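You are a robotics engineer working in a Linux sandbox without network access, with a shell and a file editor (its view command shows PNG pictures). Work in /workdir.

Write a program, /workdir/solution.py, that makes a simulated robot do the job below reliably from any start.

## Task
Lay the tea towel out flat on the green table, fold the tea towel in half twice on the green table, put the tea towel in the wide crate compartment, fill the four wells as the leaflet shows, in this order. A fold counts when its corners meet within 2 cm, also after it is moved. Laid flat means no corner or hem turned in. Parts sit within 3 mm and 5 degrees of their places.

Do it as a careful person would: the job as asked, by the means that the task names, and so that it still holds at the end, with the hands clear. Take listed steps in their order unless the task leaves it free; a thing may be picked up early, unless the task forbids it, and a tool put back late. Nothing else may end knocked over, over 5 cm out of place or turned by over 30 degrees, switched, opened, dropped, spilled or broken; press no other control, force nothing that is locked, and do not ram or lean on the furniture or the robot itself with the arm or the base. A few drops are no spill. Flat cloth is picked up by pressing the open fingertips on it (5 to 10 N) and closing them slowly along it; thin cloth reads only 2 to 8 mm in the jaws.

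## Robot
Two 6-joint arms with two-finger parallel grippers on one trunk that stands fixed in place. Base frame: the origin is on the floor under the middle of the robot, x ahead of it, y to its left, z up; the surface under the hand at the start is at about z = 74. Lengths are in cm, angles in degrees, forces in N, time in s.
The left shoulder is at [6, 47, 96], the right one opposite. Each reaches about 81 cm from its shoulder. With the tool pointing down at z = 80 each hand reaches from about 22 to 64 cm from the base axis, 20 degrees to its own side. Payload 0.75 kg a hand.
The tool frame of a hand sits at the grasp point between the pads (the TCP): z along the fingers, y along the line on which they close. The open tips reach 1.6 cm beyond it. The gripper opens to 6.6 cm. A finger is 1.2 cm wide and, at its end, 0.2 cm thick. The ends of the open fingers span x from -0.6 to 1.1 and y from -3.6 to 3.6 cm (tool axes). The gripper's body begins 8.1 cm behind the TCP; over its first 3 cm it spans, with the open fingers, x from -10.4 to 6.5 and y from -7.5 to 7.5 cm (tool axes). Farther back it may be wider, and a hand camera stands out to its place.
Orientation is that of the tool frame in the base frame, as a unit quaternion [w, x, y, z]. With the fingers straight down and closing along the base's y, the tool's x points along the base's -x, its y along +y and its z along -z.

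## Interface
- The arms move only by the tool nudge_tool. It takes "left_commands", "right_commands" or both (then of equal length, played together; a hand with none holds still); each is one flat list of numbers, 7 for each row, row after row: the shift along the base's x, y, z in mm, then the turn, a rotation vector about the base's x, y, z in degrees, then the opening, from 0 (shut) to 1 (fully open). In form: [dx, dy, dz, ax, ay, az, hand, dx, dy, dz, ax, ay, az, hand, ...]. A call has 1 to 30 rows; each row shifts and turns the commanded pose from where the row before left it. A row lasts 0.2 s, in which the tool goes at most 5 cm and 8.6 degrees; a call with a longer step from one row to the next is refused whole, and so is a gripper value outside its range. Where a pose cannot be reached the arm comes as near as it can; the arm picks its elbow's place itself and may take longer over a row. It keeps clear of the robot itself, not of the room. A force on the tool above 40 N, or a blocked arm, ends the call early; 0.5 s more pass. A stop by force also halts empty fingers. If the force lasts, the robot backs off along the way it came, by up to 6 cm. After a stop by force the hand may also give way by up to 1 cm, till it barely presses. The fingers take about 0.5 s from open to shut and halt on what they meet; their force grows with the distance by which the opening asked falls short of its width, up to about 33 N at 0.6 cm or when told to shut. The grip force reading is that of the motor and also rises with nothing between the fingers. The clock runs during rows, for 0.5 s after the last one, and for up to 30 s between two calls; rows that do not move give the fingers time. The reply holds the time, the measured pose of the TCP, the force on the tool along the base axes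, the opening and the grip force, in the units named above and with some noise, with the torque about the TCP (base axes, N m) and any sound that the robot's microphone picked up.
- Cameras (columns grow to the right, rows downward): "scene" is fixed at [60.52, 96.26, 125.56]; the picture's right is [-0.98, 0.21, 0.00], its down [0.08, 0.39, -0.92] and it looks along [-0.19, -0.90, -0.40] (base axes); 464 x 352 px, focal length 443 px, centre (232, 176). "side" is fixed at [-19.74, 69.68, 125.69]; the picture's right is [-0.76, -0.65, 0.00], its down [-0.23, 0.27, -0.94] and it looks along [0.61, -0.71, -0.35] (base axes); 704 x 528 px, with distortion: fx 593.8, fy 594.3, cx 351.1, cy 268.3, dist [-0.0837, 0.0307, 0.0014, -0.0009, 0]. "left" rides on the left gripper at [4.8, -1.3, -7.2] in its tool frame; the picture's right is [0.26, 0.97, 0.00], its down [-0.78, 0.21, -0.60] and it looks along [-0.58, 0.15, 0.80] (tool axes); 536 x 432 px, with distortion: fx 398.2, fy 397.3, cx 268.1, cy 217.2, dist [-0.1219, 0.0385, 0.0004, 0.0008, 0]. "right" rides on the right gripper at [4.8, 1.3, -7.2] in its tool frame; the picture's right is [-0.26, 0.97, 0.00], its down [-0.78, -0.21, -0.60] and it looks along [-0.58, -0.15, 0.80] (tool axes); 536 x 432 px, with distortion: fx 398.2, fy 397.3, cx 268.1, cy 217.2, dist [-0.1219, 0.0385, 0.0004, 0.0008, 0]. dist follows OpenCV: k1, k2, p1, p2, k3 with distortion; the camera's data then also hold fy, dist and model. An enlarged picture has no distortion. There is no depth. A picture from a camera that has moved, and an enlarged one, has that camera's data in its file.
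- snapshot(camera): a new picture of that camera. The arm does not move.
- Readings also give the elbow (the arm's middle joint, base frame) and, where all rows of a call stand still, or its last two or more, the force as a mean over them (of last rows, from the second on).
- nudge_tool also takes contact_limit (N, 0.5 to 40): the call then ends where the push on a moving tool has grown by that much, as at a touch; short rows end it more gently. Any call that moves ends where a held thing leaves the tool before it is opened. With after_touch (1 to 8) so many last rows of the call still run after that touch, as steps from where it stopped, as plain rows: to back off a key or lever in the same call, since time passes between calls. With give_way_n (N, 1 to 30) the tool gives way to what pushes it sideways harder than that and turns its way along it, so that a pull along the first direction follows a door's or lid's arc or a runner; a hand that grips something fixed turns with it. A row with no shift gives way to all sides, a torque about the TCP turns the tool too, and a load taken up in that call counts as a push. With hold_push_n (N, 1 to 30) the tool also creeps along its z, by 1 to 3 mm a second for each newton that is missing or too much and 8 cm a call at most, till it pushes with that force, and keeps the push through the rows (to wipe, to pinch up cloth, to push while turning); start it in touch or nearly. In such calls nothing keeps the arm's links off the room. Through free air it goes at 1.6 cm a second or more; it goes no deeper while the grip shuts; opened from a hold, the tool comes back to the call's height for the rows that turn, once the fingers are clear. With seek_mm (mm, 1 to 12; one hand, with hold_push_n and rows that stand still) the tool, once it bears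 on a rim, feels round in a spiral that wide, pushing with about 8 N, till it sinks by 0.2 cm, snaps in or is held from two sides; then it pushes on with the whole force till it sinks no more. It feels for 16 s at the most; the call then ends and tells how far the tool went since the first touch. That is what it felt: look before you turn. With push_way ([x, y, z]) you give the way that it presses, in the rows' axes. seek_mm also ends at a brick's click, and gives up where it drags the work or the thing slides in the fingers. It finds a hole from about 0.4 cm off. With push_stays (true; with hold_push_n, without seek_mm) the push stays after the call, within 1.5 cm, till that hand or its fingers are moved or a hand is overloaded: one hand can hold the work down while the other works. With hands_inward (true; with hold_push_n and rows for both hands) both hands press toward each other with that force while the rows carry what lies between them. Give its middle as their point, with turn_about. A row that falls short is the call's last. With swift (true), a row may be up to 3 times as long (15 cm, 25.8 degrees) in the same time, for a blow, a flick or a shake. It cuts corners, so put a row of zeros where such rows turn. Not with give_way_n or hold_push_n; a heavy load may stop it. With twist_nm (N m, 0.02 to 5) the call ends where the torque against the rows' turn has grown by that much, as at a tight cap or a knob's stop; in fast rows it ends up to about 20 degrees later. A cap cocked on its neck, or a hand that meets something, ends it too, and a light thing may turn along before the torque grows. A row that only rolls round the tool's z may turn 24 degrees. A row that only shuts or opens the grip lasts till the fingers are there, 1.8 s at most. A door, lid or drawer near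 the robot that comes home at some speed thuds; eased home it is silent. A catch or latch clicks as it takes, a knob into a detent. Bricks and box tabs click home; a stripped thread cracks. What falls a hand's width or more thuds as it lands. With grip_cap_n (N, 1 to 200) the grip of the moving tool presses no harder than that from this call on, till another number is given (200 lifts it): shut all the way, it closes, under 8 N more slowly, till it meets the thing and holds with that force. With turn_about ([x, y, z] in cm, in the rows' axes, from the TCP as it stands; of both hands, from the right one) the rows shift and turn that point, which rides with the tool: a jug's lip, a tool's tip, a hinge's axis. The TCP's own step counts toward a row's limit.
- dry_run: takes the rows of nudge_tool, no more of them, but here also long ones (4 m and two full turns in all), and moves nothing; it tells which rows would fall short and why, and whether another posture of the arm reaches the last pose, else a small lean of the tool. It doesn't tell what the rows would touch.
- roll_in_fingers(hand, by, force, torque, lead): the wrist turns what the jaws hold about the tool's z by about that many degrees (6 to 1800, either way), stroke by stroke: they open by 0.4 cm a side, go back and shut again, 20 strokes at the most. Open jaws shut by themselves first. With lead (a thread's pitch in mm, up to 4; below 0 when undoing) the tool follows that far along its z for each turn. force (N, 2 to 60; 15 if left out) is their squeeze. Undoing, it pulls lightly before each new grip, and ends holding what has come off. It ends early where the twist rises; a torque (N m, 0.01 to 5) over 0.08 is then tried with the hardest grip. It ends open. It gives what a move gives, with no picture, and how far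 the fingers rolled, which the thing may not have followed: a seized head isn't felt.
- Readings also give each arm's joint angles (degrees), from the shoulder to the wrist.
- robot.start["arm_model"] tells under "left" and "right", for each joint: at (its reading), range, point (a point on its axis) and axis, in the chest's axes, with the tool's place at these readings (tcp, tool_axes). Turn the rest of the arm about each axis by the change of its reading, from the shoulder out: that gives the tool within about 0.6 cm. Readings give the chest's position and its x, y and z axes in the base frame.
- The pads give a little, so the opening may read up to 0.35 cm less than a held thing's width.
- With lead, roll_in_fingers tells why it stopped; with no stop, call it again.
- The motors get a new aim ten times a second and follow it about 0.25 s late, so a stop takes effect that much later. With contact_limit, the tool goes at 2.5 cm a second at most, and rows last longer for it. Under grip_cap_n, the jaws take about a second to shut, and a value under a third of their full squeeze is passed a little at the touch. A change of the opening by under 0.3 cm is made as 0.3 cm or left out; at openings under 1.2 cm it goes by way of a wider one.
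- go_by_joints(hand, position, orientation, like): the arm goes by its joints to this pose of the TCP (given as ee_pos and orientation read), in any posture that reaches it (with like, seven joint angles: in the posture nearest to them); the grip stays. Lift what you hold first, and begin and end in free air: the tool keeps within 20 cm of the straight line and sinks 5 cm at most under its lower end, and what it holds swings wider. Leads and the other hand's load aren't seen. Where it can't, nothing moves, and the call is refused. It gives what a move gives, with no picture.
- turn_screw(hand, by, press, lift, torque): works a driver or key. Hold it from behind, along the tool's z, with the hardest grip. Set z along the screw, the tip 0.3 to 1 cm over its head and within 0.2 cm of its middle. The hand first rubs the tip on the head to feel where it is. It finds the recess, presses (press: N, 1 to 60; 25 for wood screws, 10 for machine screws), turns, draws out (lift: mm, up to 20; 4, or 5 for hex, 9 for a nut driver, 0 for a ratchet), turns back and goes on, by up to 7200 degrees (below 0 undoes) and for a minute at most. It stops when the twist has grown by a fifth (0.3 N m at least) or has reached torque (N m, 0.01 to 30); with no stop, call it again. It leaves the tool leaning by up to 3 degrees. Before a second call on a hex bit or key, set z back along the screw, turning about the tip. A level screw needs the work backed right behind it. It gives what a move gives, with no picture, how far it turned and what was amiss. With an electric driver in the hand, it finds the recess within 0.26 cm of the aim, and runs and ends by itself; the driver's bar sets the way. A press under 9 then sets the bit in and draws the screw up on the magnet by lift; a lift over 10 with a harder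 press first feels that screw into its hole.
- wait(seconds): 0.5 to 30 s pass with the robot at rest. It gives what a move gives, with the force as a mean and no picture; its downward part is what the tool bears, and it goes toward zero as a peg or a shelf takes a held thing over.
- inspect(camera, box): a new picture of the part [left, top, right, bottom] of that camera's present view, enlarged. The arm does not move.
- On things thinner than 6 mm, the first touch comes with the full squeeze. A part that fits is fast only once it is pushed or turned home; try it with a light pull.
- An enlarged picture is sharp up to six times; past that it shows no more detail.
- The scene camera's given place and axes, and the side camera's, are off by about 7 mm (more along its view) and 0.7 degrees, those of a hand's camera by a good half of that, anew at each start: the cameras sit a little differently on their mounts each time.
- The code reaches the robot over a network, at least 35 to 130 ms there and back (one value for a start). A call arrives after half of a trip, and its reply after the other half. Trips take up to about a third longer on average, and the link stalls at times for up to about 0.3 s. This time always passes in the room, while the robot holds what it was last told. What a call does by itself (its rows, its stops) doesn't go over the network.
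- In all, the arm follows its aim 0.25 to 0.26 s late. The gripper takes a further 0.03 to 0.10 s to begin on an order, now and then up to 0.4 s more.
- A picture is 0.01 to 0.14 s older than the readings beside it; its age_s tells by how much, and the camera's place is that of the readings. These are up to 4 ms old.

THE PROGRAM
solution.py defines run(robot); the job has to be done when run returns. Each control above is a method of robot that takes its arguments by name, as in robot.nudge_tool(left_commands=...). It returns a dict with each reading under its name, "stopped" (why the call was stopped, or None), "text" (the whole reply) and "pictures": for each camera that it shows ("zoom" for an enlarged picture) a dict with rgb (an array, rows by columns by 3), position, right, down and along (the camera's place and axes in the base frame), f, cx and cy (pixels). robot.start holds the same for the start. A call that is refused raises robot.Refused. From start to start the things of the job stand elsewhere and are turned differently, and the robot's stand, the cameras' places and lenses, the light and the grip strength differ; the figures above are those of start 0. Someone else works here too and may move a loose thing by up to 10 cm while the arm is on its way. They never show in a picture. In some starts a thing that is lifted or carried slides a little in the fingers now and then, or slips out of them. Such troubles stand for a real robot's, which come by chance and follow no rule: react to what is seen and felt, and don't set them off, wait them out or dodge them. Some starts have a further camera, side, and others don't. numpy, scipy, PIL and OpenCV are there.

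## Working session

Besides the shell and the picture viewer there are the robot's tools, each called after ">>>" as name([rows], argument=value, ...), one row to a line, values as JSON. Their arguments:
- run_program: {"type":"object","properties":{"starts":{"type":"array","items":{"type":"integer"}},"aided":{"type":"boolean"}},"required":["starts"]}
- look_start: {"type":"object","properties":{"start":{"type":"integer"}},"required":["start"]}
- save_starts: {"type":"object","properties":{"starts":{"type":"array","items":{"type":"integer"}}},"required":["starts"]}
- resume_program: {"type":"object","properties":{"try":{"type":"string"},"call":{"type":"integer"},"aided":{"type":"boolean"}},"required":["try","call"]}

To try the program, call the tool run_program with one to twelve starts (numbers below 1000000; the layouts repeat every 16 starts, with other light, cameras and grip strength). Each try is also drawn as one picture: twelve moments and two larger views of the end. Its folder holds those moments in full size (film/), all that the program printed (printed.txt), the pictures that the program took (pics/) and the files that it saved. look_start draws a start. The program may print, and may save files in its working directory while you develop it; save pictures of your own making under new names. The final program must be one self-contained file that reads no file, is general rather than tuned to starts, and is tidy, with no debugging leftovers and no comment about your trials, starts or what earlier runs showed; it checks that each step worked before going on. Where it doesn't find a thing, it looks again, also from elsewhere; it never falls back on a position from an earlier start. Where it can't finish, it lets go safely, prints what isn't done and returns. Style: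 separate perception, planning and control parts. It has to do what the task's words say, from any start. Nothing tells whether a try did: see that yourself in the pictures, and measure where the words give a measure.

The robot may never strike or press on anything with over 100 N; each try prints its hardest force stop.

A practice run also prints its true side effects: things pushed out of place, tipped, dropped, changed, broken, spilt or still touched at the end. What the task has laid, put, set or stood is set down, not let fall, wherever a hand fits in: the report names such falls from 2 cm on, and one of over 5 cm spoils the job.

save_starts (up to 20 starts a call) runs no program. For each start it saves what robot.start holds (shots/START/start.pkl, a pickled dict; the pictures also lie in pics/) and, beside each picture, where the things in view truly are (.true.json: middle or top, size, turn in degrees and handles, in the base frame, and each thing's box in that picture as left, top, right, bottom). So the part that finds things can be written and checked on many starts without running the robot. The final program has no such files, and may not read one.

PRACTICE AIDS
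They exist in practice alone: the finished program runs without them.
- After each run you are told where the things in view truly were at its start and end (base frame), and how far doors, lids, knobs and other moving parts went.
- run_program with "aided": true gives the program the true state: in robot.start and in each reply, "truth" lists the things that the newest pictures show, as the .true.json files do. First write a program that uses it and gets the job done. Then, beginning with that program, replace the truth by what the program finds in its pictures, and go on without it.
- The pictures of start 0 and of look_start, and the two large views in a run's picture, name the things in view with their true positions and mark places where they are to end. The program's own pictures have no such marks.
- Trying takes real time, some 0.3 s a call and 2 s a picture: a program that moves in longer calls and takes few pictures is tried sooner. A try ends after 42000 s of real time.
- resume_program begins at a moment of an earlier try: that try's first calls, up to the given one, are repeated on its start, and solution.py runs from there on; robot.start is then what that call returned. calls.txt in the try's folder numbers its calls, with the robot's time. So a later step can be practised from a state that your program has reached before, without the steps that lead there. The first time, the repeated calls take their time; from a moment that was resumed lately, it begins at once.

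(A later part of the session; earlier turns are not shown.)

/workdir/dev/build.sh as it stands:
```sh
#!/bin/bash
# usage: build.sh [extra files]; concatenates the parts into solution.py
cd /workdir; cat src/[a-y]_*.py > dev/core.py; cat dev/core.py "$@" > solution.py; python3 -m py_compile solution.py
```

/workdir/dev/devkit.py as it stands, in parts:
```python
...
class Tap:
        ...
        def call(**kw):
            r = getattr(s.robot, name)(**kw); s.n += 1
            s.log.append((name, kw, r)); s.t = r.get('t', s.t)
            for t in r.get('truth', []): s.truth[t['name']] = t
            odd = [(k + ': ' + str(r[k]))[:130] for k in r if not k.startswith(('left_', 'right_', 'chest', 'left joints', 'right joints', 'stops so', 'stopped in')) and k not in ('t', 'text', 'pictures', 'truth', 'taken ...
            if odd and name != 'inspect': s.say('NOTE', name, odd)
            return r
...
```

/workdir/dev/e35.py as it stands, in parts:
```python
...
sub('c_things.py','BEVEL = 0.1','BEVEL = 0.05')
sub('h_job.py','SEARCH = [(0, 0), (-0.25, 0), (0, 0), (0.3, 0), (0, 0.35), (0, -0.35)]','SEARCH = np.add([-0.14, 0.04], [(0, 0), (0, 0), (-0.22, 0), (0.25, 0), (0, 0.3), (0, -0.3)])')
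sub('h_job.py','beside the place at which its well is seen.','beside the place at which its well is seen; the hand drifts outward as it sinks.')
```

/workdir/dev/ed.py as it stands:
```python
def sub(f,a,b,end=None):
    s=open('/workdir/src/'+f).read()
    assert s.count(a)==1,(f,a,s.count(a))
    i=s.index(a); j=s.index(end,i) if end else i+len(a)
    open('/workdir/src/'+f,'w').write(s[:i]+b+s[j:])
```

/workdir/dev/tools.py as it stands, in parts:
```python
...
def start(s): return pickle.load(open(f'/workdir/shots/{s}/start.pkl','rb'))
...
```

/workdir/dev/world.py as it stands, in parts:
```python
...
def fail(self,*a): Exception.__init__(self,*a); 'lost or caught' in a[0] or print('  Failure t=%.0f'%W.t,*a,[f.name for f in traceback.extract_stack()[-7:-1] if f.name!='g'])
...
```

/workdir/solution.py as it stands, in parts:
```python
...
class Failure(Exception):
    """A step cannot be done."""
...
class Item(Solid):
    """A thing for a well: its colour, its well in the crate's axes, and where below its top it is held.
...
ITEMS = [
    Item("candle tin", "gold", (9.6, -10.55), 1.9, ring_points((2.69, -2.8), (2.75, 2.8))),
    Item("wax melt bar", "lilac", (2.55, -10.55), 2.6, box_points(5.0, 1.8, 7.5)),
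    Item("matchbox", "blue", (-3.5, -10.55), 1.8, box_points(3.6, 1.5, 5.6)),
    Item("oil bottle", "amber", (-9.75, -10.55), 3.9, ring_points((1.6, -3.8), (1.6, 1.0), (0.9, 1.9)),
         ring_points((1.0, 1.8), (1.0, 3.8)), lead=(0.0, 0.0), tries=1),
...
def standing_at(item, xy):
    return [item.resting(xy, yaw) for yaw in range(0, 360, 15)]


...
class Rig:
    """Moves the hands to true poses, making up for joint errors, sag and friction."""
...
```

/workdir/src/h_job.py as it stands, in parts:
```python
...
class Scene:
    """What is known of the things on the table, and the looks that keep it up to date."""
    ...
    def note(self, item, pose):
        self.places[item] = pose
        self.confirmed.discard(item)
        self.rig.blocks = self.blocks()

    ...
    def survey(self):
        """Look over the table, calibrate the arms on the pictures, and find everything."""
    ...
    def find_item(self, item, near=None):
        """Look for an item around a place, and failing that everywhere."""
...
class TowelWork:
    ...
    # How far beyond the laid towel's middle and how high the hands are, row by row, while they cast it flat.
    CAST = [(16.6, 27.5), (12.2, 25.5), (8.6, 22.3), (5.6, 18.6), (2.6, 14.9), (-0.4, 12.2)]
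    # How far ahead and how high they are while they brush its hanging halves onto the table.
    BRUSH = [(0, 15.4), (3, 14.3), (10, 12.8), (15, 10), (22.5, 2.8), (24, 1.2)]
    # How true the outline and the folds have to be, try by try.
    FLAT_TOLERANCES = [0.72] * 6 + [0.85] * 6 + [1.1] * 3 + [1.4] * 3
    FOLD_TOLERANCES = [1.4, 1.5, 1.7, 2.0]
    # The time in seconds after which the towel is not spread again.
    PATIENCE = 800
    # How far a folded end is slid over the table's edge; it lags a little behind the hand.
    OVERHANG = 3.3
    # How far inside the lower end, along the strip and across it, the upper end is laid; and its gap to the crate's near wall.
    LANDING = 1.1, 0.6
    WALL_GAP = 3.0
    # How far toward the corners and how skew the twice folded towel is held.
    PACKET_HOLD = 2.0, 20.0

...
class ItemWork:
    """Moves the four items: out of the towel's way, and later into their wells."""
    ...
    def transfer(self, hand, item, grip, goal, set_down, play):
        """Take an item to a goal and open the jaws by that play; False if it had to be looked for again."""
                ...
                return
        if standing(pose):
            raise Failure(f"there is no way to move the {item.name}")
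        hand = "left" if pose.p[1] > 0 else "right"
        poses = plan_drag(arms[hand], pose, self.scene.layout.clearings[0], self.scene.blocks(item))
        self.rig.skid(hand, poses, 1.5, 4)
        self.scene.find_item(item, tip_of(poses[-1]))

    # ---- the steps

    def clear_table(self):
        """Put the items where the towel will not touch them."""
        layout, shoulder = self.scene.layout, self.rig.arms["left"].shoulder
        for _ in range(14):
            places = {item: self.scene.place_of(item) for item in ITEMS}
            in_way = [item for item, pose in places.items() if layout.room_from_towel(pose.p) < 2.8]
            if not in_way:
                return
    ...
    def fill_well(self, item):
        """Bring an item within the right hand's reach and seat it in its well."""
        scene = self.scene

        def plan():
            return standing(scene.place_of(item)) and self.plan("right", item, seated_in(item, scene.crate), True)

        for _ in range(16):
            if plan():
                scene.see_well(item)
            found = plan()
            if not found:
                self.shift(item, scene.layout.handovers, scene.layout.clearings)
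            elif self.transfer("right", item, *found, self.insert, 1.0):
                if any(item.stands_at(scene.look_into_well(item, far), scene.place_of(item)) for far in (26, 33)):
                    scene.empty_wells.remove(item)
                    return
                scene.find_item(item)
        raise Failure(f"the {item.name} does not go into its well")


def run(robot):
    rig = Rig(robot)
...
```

View /workdir/view/a.png

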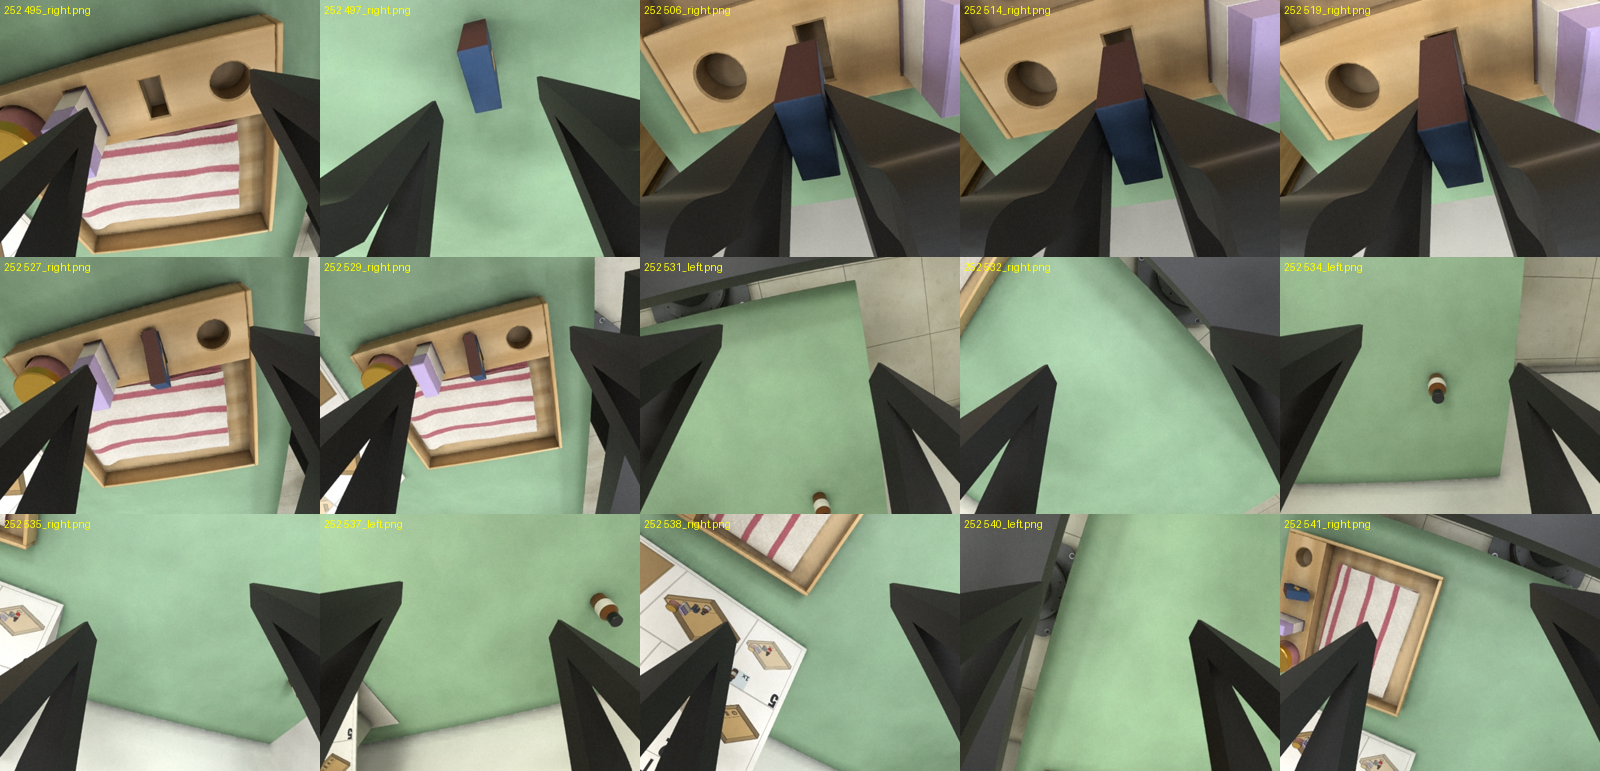

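View /workdir/runs/046_start250/film.png

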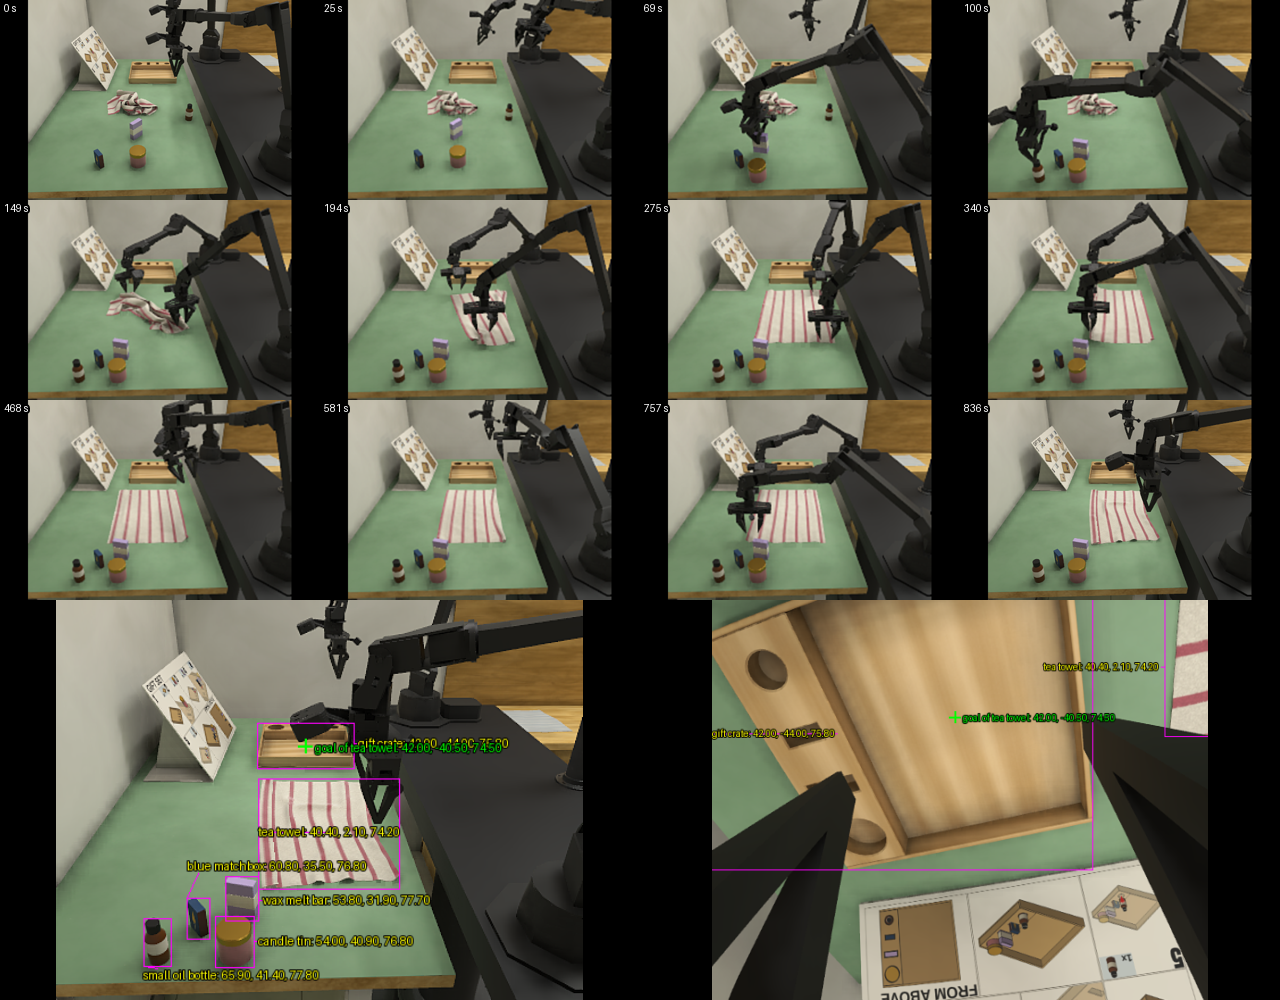

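View /workdir/runs/046_start258/film.png

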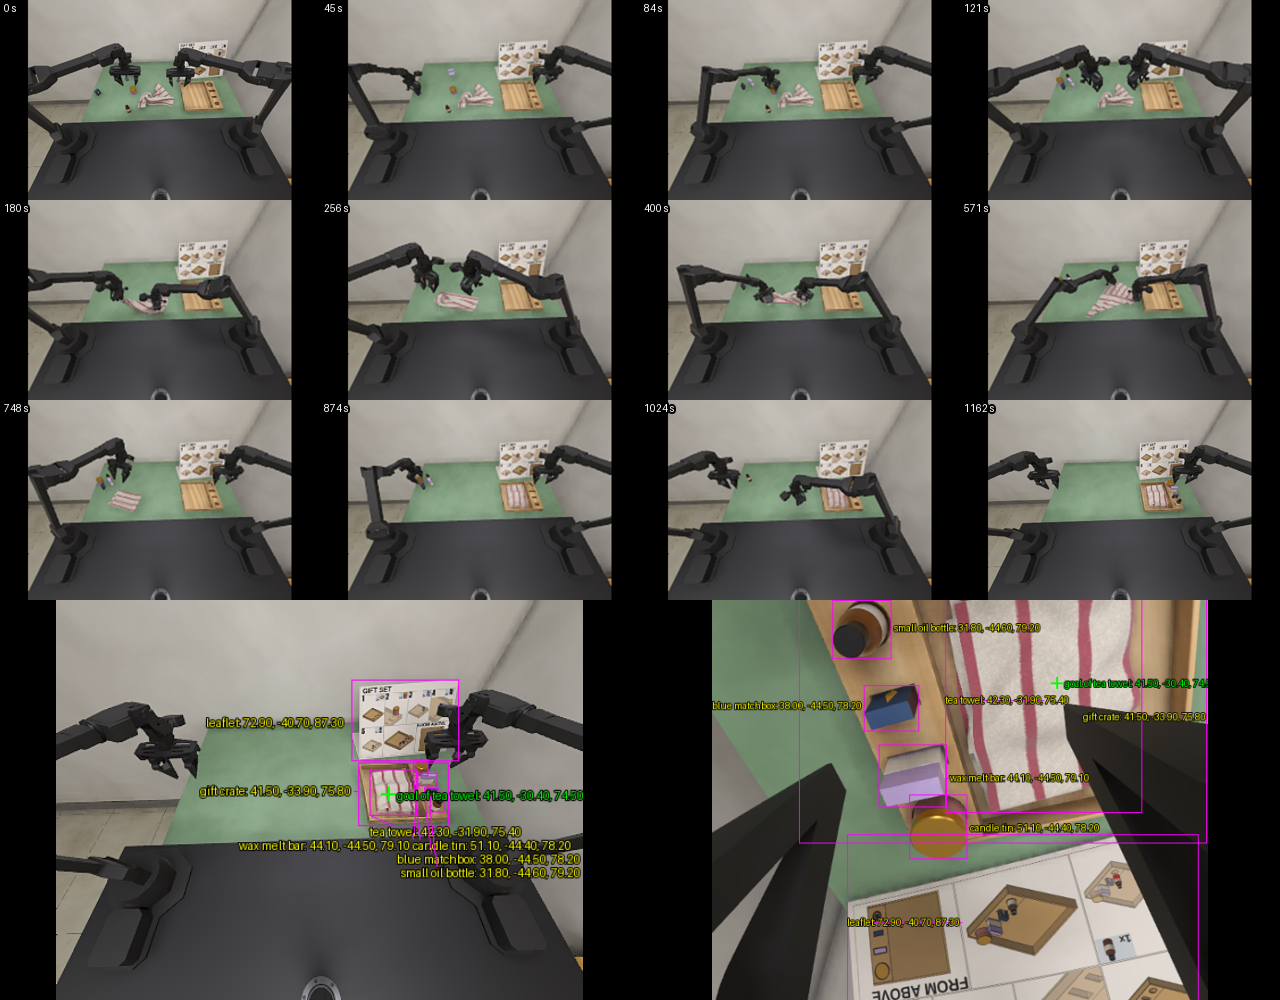

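>>> save_starts(starts=[250,252,258])

```text
shots/250: start.pkl, pics/000_scene.true.json, pics/000_right.true.json, pics/000_left.true.json, pics/000_side.true.json
shots/252: start.pkl, pics/000_scene.true.json, pics/000_right.true.json, pics/000_left.true.json, pics/000_side.true.json
shots/258: start.pkl, pics/000_scene.true.json, pics/000_right.true.json, pics/000_left.true.json, pics/000_side.true.json
```

```bash
cd /workdir; cp -r src src_046; cp solution.py solution_046.py; cd dev; cat > /tmp/e3.py <<'EOF'
from ed import sub
sub('h_job.py', "PATIENCE = 800", "PATIENCE = 3000")
sub('h_job.py', """                    scene.empty_wells.remove(item)
                    return
                scene.find_item(item)
""", """                    scene.empty_wells.remove(item)
                    return
                try:
                    scene.find_item(item)
                except Failure:
                    self.take_out(item, found[1])
""")
sub('h_job.py', """    # ---- the steps
""", '''    def take_out(self, item, seat):
        """Stand an item that sits askew in its well on the table, where it rights itself."""
        self.scene.note(item, seat)
        self.scene.confirmed.add(item)
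        plan = self.plan("right", item, standing_at(item, self.scene.layout.handovers[0]), True)
        if plan is None:
            raise Failure(f"the {item.name} sits askew in its well")
        self.transfer("right", item, *plan, self.stand, 2.0)

    # ---- the steps
''')
EOF
PYTHONPATH=. python3 /tmp/e3.py; ./build.sh; cp ../solution.py ../solution_final.py
cat > x_takeout.py <<'EOF'


def run(robot):
    """Practice only: one item, whose first check is made to fail."""
    rig = Rig(robot)
    scene = Scene(rig)
    items = ItemWork(rig, scene)
    scene.survey()
    item = ITEMS[[2, 1, 2, 3, 0][int(robot.start["pictures"]["scene"]["rgb"].sum()) % 5]]
    print("item", item.name)
    checks, real, out = [], Item.stands_at, ItemWork.take_out

    def stands_at(self, view, pose):
        checks.append(real(self, view, pose))
        print("check", rig.reading["t"], checks[-1])
        return checks[-1] and len(checks) > 2

    def take_out(self, item, seat):
        out(self, item, seat)
        print("taken out", rig.reading["t"], scene.places[item].p.round(1))

    def in_time(call):
        def timed(*args, **options):
            if rig.reading["t"] > 215:
                raise SystemError("practice run is over time")
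            return call(*args, **options)
        return timed

    Item.stands_at, ItemWork.take_out, rig.look = stands_at, take_out, in_time(rig.look)
    items.fill_well(item)
    raise SystemError(f"practice run over, well filled at {rig.reading['t']}")
EOF
./build.sh dev/x_takeout.py
```

```text
(no output)
```

>>> run_program(starts=[254,238,222,206,253,237], aided=true)

```text
start 254: the program crashed; ended at 219 s after 132 calls; force stops 0; side effects: gs oil is still touched; picture: runs/048_start254/film.png
truly, at the start (base frame, cm): tea towel middle [46.5, -15.2, 76.1], its own corners [[42.3, -4.9, 74.1], [49.4, -10.0, 74.1], [59.2, -13.1, 76.9], [40.0, -28.5, 74.2]], 25% lying open; green table top [54.9, -24.0, 74.0], turned 90.0 degrees; wide crate compartment top [42.0, -50.5, 74.5], turned -90.0 degrees; candle tin middle [41.5, 27.8, 76.8], turned 133.0 degrees; wax melt bar middle [37.9, 5.7, 77.7], turned -30.0 degrees; blue matchbox middle [49.1, 9.1, 76.8], turned -135.0 degrees; small oil bottle middle [28.9, 15.4, 77.8], turned -178.0 degrees; gift crate middle [42.0, -54.0, 75.8], turned -90.0 degrees; leaflet middle [67.6, -57.9, 87.3], turned -89.0 degrees
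truly, at the end (base frame, cm): tea towel middle [46.5, -15.2, 76.1], its own corners [[42.3, -4.9, 74.1], [49.4, -10.0, 74.1], [59.2, -13.1, 76.9], [40.0, -28.5, 74.2]], 25% lying open; green table top [54.9, -24.0, 74.0], turned 90.0 degrees; wide crate compartment top [41.8, -50.5, 74.5], turned -90.0 degrees; candle tin middle [41.5, 27.8, 76.8], turned 133.0 degrees; wax melt bar middle [37.9, 5.7, 77.7], turned -30.0 degrees; blue matchbox middle [49.1, 9.1, 76.8], turned -135.0 degrees; small oil bottle middle [31.7, -64.7, 83.6], turned 69.0 degrees; gift crate middle [41.7, -54.0, 75.8], turned -90.0 degrees; leaflet middle [67.6, -57.9, 87.3], turned -89.0 degrees
item oil bottle
check 96.2 True
check 97.8 True
taken out 137.1 [32.   0.  77.8]
Traceback (most recent call last):
  File "solution.py", line 2445, in run
    items.fill_well(item)
    ~~~~~~~~~~~~~~~^^^^^^
  File "solution.py", line 2389, in fill_well
    elif self.transfer("right", item, *found, self.insert, 1.0):
         ~~~~~~~~~~~~~^^^^^^^^^^^^^^^^^^^^^^^^^^^^^^^^^^^^^^^^^
  File "solution.py", line 2317, in transfer
    set_down(hand, item, grip, goal)
    ~~~~~~~~^^^^^^^^^^^^^^^^^^^^^^^^
  File "solution.py", line 2295, in insert
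    tool = self.tool_for(hand, item, grip, Pose(goal.p + at_height(shift, 0.0), goal.R))
  File "solution.py", line 2276, in tool_for
    scene, view, tool = self.scene, self.rig.look(hand), self.rig.pose(hand)
                                    ~~~~~~~~~~~~~^^^^^^
  File "solution.py", line 2440, in timed
    raise SystemError("practice run is over time")
SystemError: practice run is over time

start 238: the program crashed; ended at 179 s after 111 calls; force stops 0; side effects: none; picture: runs/048_start238/film.png
truly, at the start (base frame, cm): tea towel middle [46.5, -15.2, 76.1], its own corners [[42.3, -4.9, 74.1], [49.4, -10.0, 74.1], [59.2, -13.1, 76.9], [40.0, -28.5, 74.2]], 25% lying open; green table top [54.9, -24.0, 74.0], turned 90.0 degrees; wide crate compartment top [42.0, -50.5, 74.5], turned -90.0 degrees; candle tin middle [41.5, 27.8, 76.8], turned 133.0 degrees; wax melt bar middle [37.9, 5.7, 77.7], turned -30.0 degrees; blue matchbox middle [49.1, 9.1, 76.8], turned -135.0 degrees; small oil bottle middle [28.9, 15.4, 77.8], turned -178.0 degrees
truly, at the end (base frame, cm): tea towel middle [46.5, -15.2, 76.1], its own corners [[42.3, -4.9, 74.1], [49.4, -10.0, 74.1], [59.2, -13.1, 76.9], [40.0, -28.5, 74.2]], 25% lying open; green table top [54.9, -24.0, 74.0], turned 90.0 degrees; wide crate compartment top [41.7, -50.3, 74.5], turned -91.0 degrees; candle tin middle [41.5, 27.8, 76.8], turned 133.0 degrees; wax melt bar middle [37.9, 5.7, 77.7], turned -30.0 degrees; blue matchbox middle [38.0, -64.3, 78.2], turned 90.0 degrees; small oil bottle middle [28.9, 15.4, 77.8], turned -178.0 degrees; gift crate middle [41.7, -53.8, 75.8], turned -91.0 degrees; leaflet middle [67.6, -57.9, 87.3], turned -89.0 degrees
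item matchbox
check 96.6 True
check 98.2 True
taken out 136.8 [32.   0.  76.8]
check 179.2 True
Traceback (most recent call last):
  File "solution.py", line 2446, in run
    raise SystemError(f"practice run over, well filled at {rig.reading['t']}")
SystemError: practice run over, well filled at 179.2

start 222: the program crashed; ended at 178 s after 116 calls; force stops 0; side effects: none; picture: runs/048_start222/film.png
truly, at the start (base frame, cm): tea towel middle [46.5, -15.2, 76.1], its own corners [[42.3, -4.9, 74.1], [49.4, -10.0, 74.1], [59.2, -13.1, 76.9], [40.0, -28.5, 74.2]], 25% lying open; wide crate compartment top [42.0, -50.5, 74.5], turned -90.0 degrees; candle tin middle [41.5, 27.8, 76.8], turned 133.0 degrees; wax melt bar middle [37.9, 5.7, 77.7], turned -30.0 degrees; blue matchbox middle [49.1, 9.1, 76.8], turned -135.0 degrees; small oil bottle middle [28.9, 15.4, 77.8], turned -178.0 degrees; gift crate middle [42.0, -54.0, 75.8], turned -90.0 degrees; leaflet middle [67.6, -57.9, 87.3], turned -89.0 degrees
truly, at the end (base frame, cm): tea towel middle [46.5, -15.2, 76.1], its own corners [[42.3, -4.9, 74.1], [49.4, -10.0, 74.1], [59.2, -13.1, 76.9], [40.0, -28.5, 74.2]], 25% lying open; green table top [54.9, -24.0, 74.0], turned 90.0 degrees; wide crate compartment top [41.8, -50.5, 74.5], turned -90.0 degrees; candle tin middle [41.5, 27.8, 76.8], turned 133.0 degrees; wax melt bar middle [44.2, -64.7, 79.1], turned 89.0 degrees; blue matchbox middle [49.1, 9.1, 76.8], turned -135.0 degrees; small oil bottle middle [28.9, 15.4, 77.8], turned -178.0 degrees; gift crate middle [41.8, -54.0, 75.8], turned -90.0 degrees; leaflet middle [67.6, -57.9, 87.3], turned -89.0 degrees
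item wax melt bar
check 94.2 True
check 95.7 True
taken out 134.7 [32.   0.  77.8]
check 178.3 True
Traceback (most recent call last):
  File "solution.py", line 2446, in run
    raise SystemError(f"practice run over, well filled at {rig.reading['t']}")
SystemError: practice run over, well filled at 178.3

start 206: the program crashed; ended at 216 s after 141 calls; force stops 0; side effects: none; picture: runs/048_start206/film.png
truly, at the start (base frame, cm): tea towel middle [46.5, -15.2, 76.1], its own corners [[42.3, -4.9, 74.1], [49.4, -10.0, 74.1], [59.2, -13.1, 76.9], [40.0, -28.5, 74.2]], 25% lying open; green table top [54.9, -24.0, 74.0], turned 90.0 degrees; wide crate compartment top [42.0, -50.5, 74.5], turned -90.0 degrees; candle tin middle [41.5, 27.8, 76.8], turned 133.0 degrees; wax melt bar middle [37.9, 5.7, 77.7], turned -30.0 degrees; blue matchbox middle [49.1, 9.1, 76.8], turned -135.0 degrees; small oil bottle middle [28.9, 15.4, 77.8], turned -178.0 degrees; gift crate middle [42.0, -54.0, 75.8], turned -90.0 degrees; leaflet middle [67.6, -57.9, 87.3], turned -89.0 degrees
truly, at the end (base frame, cm): tea towel middle [46.5, -15.2, 76.1], its own corners [[42.3, -4.9, 74.1], [49.4, -10.0, 74.1], [59.2, -13.1, 76.9], [40.0, -28.5, 74.2]], 25% lying open; green table top [54.9, -24.0, 74.0], turned 90.0 degrees; wide crate compartment top [41.8, -50.5, 74.5], turned -90.0 degrees; candle tin middle [41.5, 27.8, 76.8], turned 133.0 degrees; wax melt bar middle [37.9, 5.7, 77.7], turned -30.0 degrees; blue matchbox middle [49.1, 9.1, 76.8], turned -135.0 degrees; small oil bottle middle [31.9, -64.6, 79.2], turned 99.0 degrees; gift crate middle [41.8, -54.0, 75.8], turned -90.0 degrees; leaflet middle [67.6, -57.9, 87.3], turned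 -89.0 degrees
item oil bottle
check 108.3 True
check 109.7 True
taken out 144.9 [32.   0.  77.8]
Traceback (most recent call last):
  File "solution.py", line 2445, in run
    items.fill_well(item)
    ~~~~~~~~~~~~~~~^^^^^^
  File "solution.py", line 2390, in fill_well
    if any(item.stands_at(scene.look_into_well(item, far), scene.place_of(item)) for far in (26, 33)):
       ~~~^^^^^^^^^^^^^^^^^^^^^^^^^^^^^^^^^^^^^^^^^^^^^^^^^^^^^^^^^^^^^^^^^^^^^^^^^^^^^^^^^^^^^^^^^^^
  File "solution.py", line 2390, in <genexpr>
    if any(item.stands_at(scene.look_into_well(item, far), scene.place_of(item)) for far in (26, 33)):
                          ~~~~~~~~~~~~~~~~~~~~^^^^^^^^^^^
  File "solution.py", line 1854, in look_into_well
    return self.rig.look("right")
           ~~~~~~~~~~~~~^^^^^^^^^
  File "solution.py", line 2440, in timed
    raise SystemError("practice run is over time")
SystemError: practice run is over time

start 253: the program crashed; ended at 170 s after 112 calls; force stops 0; side effects: none; picture: runs/048_start253/film.png
truly, at the start (base frame, cm): tea towel middle [49.9, -14.3, 75.9], its own corners [[42.2, -5.7, 74.1], [50.3, -7.7, 74.1], [63.3, -6.8, 74.2], [51.4, -31.2, 74.2]], 29% lying open; green table top [60.0, -19.0, 74.0], turned 90.0 degrees; wide crate compartment top [47.0, -45.5, 74.5], turned -90.0 degrees; candle tin middle [60.8, 4.1, 76.8], turned 57.0 degrees; wax melt bar middle [50.7, 18.4, 77.7], turned 163.0 degrees; blue matchbox middle [30.3, 14.5, 76.8], turned 159.0 degrees; small oil bottle middle [43.5, 35.8, 77.8], turned 35.0 degrees; gift crate middle [47.0, -49.0, 75.8], turned -90.0 degrees
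truly, at the end (base frame, cm): tea towel middle [49.9, -14.3, 75.9], its own corners [[42.2, -5.7, 74.1], [50.3, -7.7, 74.1], [63.3, -6.8, 74.2], [51.4, -31.2, 74.2]], 29% lying open; green table top [60.0, -19.0, 74.0], turned 90.0 degrees; wide crate compartment top [46.9, -45.5, 74.5], turned -90.0 degrees; candle tin middle [60.8, 4.1, 76.8], turned 57.0 degrees; wax melt bar middle [50.7, 18.4, 77.7], turned 163.0 degrees; blue matchbox middle [30.3, 14.5, 76.8], turned 159.0 degrees; small oil bottle middle [37.1, -59.5, 79.2], turned -106.0 degrees; gift crate middle [46.9, -49.0, 75.8], turned -90.0 degrees
item oil bottle
check 92.0 True
check 93.5 True
taken out 130.7 [33.4  0.  77.8]
check 170.3 True
Traceback (most recent call last):
  File "solution.py", line 2446, in run
    raise SystemError(f"practice run over, well filled at {rig.reading['t']}")
SystemError: practice run over, well filled at 170.3

start 237: the program crashed; ended at 219 s after 135 calls; force stops 0; side effects: gs bar is still touched; picture: runs/048_start237/film.png
truly, at the start (base frame, cm): tea towel middle [49.9, -14.3, 75.9], its own corners [[42.2, -5.7, 74.1], [50.3, -7.7, 74.1], [63.3, -6.8, 74.2], [51.4, -31.2, 74.2]], 29% lying open; green table top [60.0, -19.0, 74.0], turned 90.0 degrees; wide crate compartment top [47.0, -45.5, 74.5], turned -90.0 degrees; candle tin middle [60.8, 4.1, 76.8], turned 57.0 degrees; wax melt bar middle [50.7, 18.4, 77.7], turned 163.0 degrees; blue matchbox middle [30.3, 14.5, 76.8], turned 159.0 degrees; small oil bottle middle [43.5, 35.8, 77.8], turned 35.0 degrees; gift crate middle [47.0, -49.0, 75.8], turned -90.0 degrees
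truly, at the end (base frame, cm): tea towel middle [50.0, -14.3, 75.8], its own corners [[41.7, -5.5, 74.1], [50.3, -7.7, 74.1], [63.3, -6.8, 74.2], [51.3, -31.2, 74.2]], 30% lying open; green table top [60.0, -19.0, 74.0], turned 90.0 degrees; wide crate compartment top [46.8, -45.5, 74.5], turned -90.0 degrees; candle tin middle [60.8, 4.1, 76.8], turned 57.0 degrees; wax melt bar middle [49.0, -60.0, 83.6], turned 90.0 degrees; blue matchbox middle [30.3, 14.5, 76.8], turned 159.0 degrees; small oil bottle middle [43.5, 35.8, 77.8], turned 35.0 degrees; gift crate middle [46.7, -49.0, 75.8], turned -90.0 degrees; leaflet middle [80.3, -45.5, 87.3], turned -81.0 degrees
item wax melt bar
check 93.9 True
check 95.4 True
taken out 134.6 [33.4  0.  77.8]
Traceback (most recent call last):
  File "solution.py", line 2445, in run
    items.fill_well(item)
    ~~~~~~~~~~~~~~~^^^^^^
  File "solution.py", line 2389, in fill_well
    elif self.transfer("right", item, *found, self.insert, 1.0):
         ~~~~~~~~~~~~~^^^^^^^^^^^^^^^^^^^^^^^^^^^^^^^^^^^^^^^^^
  File "solution.py", line 2317, in transfer
    set_down(hand, item, grip, goal)
    ~~~~~~~~^^^^^^^^^^^^^^^^^^^^^^^^
  File "solution.py", line 2295, in insert
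    tool = self.tool_for(hand, item, grip, Pose(goal.p + at_height(shift, 0.0), goal.R))
  File "solution.py", line 2276, in tool_for
    scene, view, tool = self.scene, self.rig.look(hand), self.rig.pose(hand)
                                    ~~~~~~~~~~~~~^^^^^^
  File "solution.py", line 2440, in timed
    raise SystemError("practice run is over time")
SystemError: practice run is over time
```

```bash
cd /workdir; dev/build.sh; cmp solution.py solution_final.py && echo "clean build restored"; tail -n 8 runs/*_start{254,238,222,206,253,237}/printed.txt 2>/dev/null | grep -v '^$' | grep -A8 "04[7-9]_\|05._" | cut -c1-160 | head -70
```

```text
clean build restored
==> runs/048_start254/printed.txt <==
  File "solution.py", line 2295, in insert
    tool = self.tool_for(hand, item, grip, Pose(goal.p + at_height(shift, 0.0), goal.R))
  File "solution.py", line 2276, in tool_for
    scene, view, tool = self.scene, self.rig.look(hand), self.rig.pose(hand)
                                    ~~~~~~~~~~~~~^^^^^^
  File "solution.py", line 2440, in timed
    raise SystemError("practice run is over time")
SystemError: practice run is over time
--
==> runs/048_start238/printed.txt <==
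Traceback (most recent call last):
  File "solution.py", line 2446, in run
    raise SystemError(f"practice run over, well filled at {rig.reading['t']}")
SystemError: practice run over, well filled at 179.2
--
==> runs/048_start222/printed.txt <==
Traceback (most recent call last):
  File "solution.py", line 2446, in run
    raise SystemError(f"practice run over, well filled at {rig.reading['t']}")
SystemError: practice run over, well filled at 178.3
--
==> runs/048_start206/printed.txt <==
    if any(item.stands_at(scene.look_into_well(item, far), scene.place_of(item)) for far in (26, 33)):
                          ~~~~~~~~~~~~~~~~~~~~^^^^^^^^^^^
  File "solution.py", line 1854, in look_into_well
    return self.rig.look("right")
           ~~~~~~~~~~~~~^^^^^^^^^
  File "solution.py", line 2440, in timed
    raise SystemError("practice run is over time")
SystemError: practice run is over time
--
==> runs/048_start253/printed.txt <==
Traceback (most recent call last):
  File "solution.py", line 2446, in run
    raise SystemError(f"practice run over, well filled at {rig.reading['t']}")
SystemError: practice run over, well filled at 170.3
--
==> runs/048_start237/printed.txt <==
  File "solution.py", line 2295, in insert
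    tool = self.tool_for(hand, item, grip, Pose(goal.p + at_height(shift, 0.0), goal.R))
  File "solution.py", line 2276, in tool_for
    scene, view, tool = self.scene, self.rig.look(hand), self.rig.pose(hand)
                                    ~~~~~~~~~~~~~^^^^^^
  File "solution.py", line 2440, in timed
    raise SystemError("practice run is over time")
SystemError: practice run is over time
```

```bash
cd /workdir; diff solution_046.py solution.py; grep -n -i "truth\|open(\|pickle\|practice\|debug\|print(\|^import\|^from" solution.py; grep -c "^def run" solution.py; python3 -m pyflakes solution.py 2>&1 | head -5; cd dev; export OMP_NUM_THREADS=1 OPENBLAS_NUM_THREADS=1; cmp core.py ../solution.py && { (timeout 120 python3 world.py 0 5 | cut -c1-160) & (timeout 120 python3 world.py 10 15 | cut -c1-160); wait; }
```

```text
1926c1926
<     PATIENCE = 800
---
>     PATIENCE = 3000
2350a2351,2359
>     def take_out(self, item, seat):
>         """Stand an item that sits askew in its well on the table, where it rights itself."""
>         self.scene.note(item, seat)
>         self.scene.confirmed.add(item)
>         plan = self.plan("right", item, standing_at(item, self.scene.layout.handovers[0]), True)
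>         if plan is None:
>             raise Failure(f"the {item.name} sits askew in its well")
>         self.transfer("right", item, *plan, self.stand, 2.0)
> 
2384c2393,2396
<                 scene.find_item(item)
---
>                 try:
>                     scene.find_item(item)
>                 except Failure:
>                     self.take_out(item, found[1])
6:import contextlib
7:import itertools
8:import math
9:from collections import namedtuple
10:from functools import cached_property, partial
12:import cv2
13:import numpy as np
14:from scipy import ndimage
15:from scipy.optimize import least_squares
16:from scipy.spatial.transform import Rotation
2411:            print(f"Stopped: {trouble}. Not done: {', '.join(name for name, _ in steps[done:])}.")
1
python3.13: No module named pyflakes
== start 0
  t 619 cpu 21 calls 277 pics 73 [26, 74, 155, 179, 229, 401, 451, 509, 566] {('well matchbox', 'oil bottle'): 0.8}
  crate [-0.4  0.1] wells [0.11, 0.15, 0.13, 0.07]
== start 5
  t 598 cpu 19 calls 275 pics 73 [25, 77, 155, 179, 229, 398, 449, 500, 547] {}
  crate [-0.5 -0. ] wells [0.11, 0.13, 0.16, 0.0]
== start 10
  t 620 cpu 25 calls 276 pics 73 [26, 80, 161, 184, 235, 407, 459, 514, 567] {('well wax melt bar', 'candle tin'): 0.6}
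  crate [-0.4  0. ] wells [0.12, 0.15, 0.12, 0.05]
== start 15
  t 605 cpu 25 calls 272 pics 71 [26, 78, 141, 164, 214, 387, 439, 495, 552] {('well matchbox', 'oil bottle'): 0.6}
  crate [-0.4  0.1] wells [0.12, 0.12, 0.1, 0.08]
```

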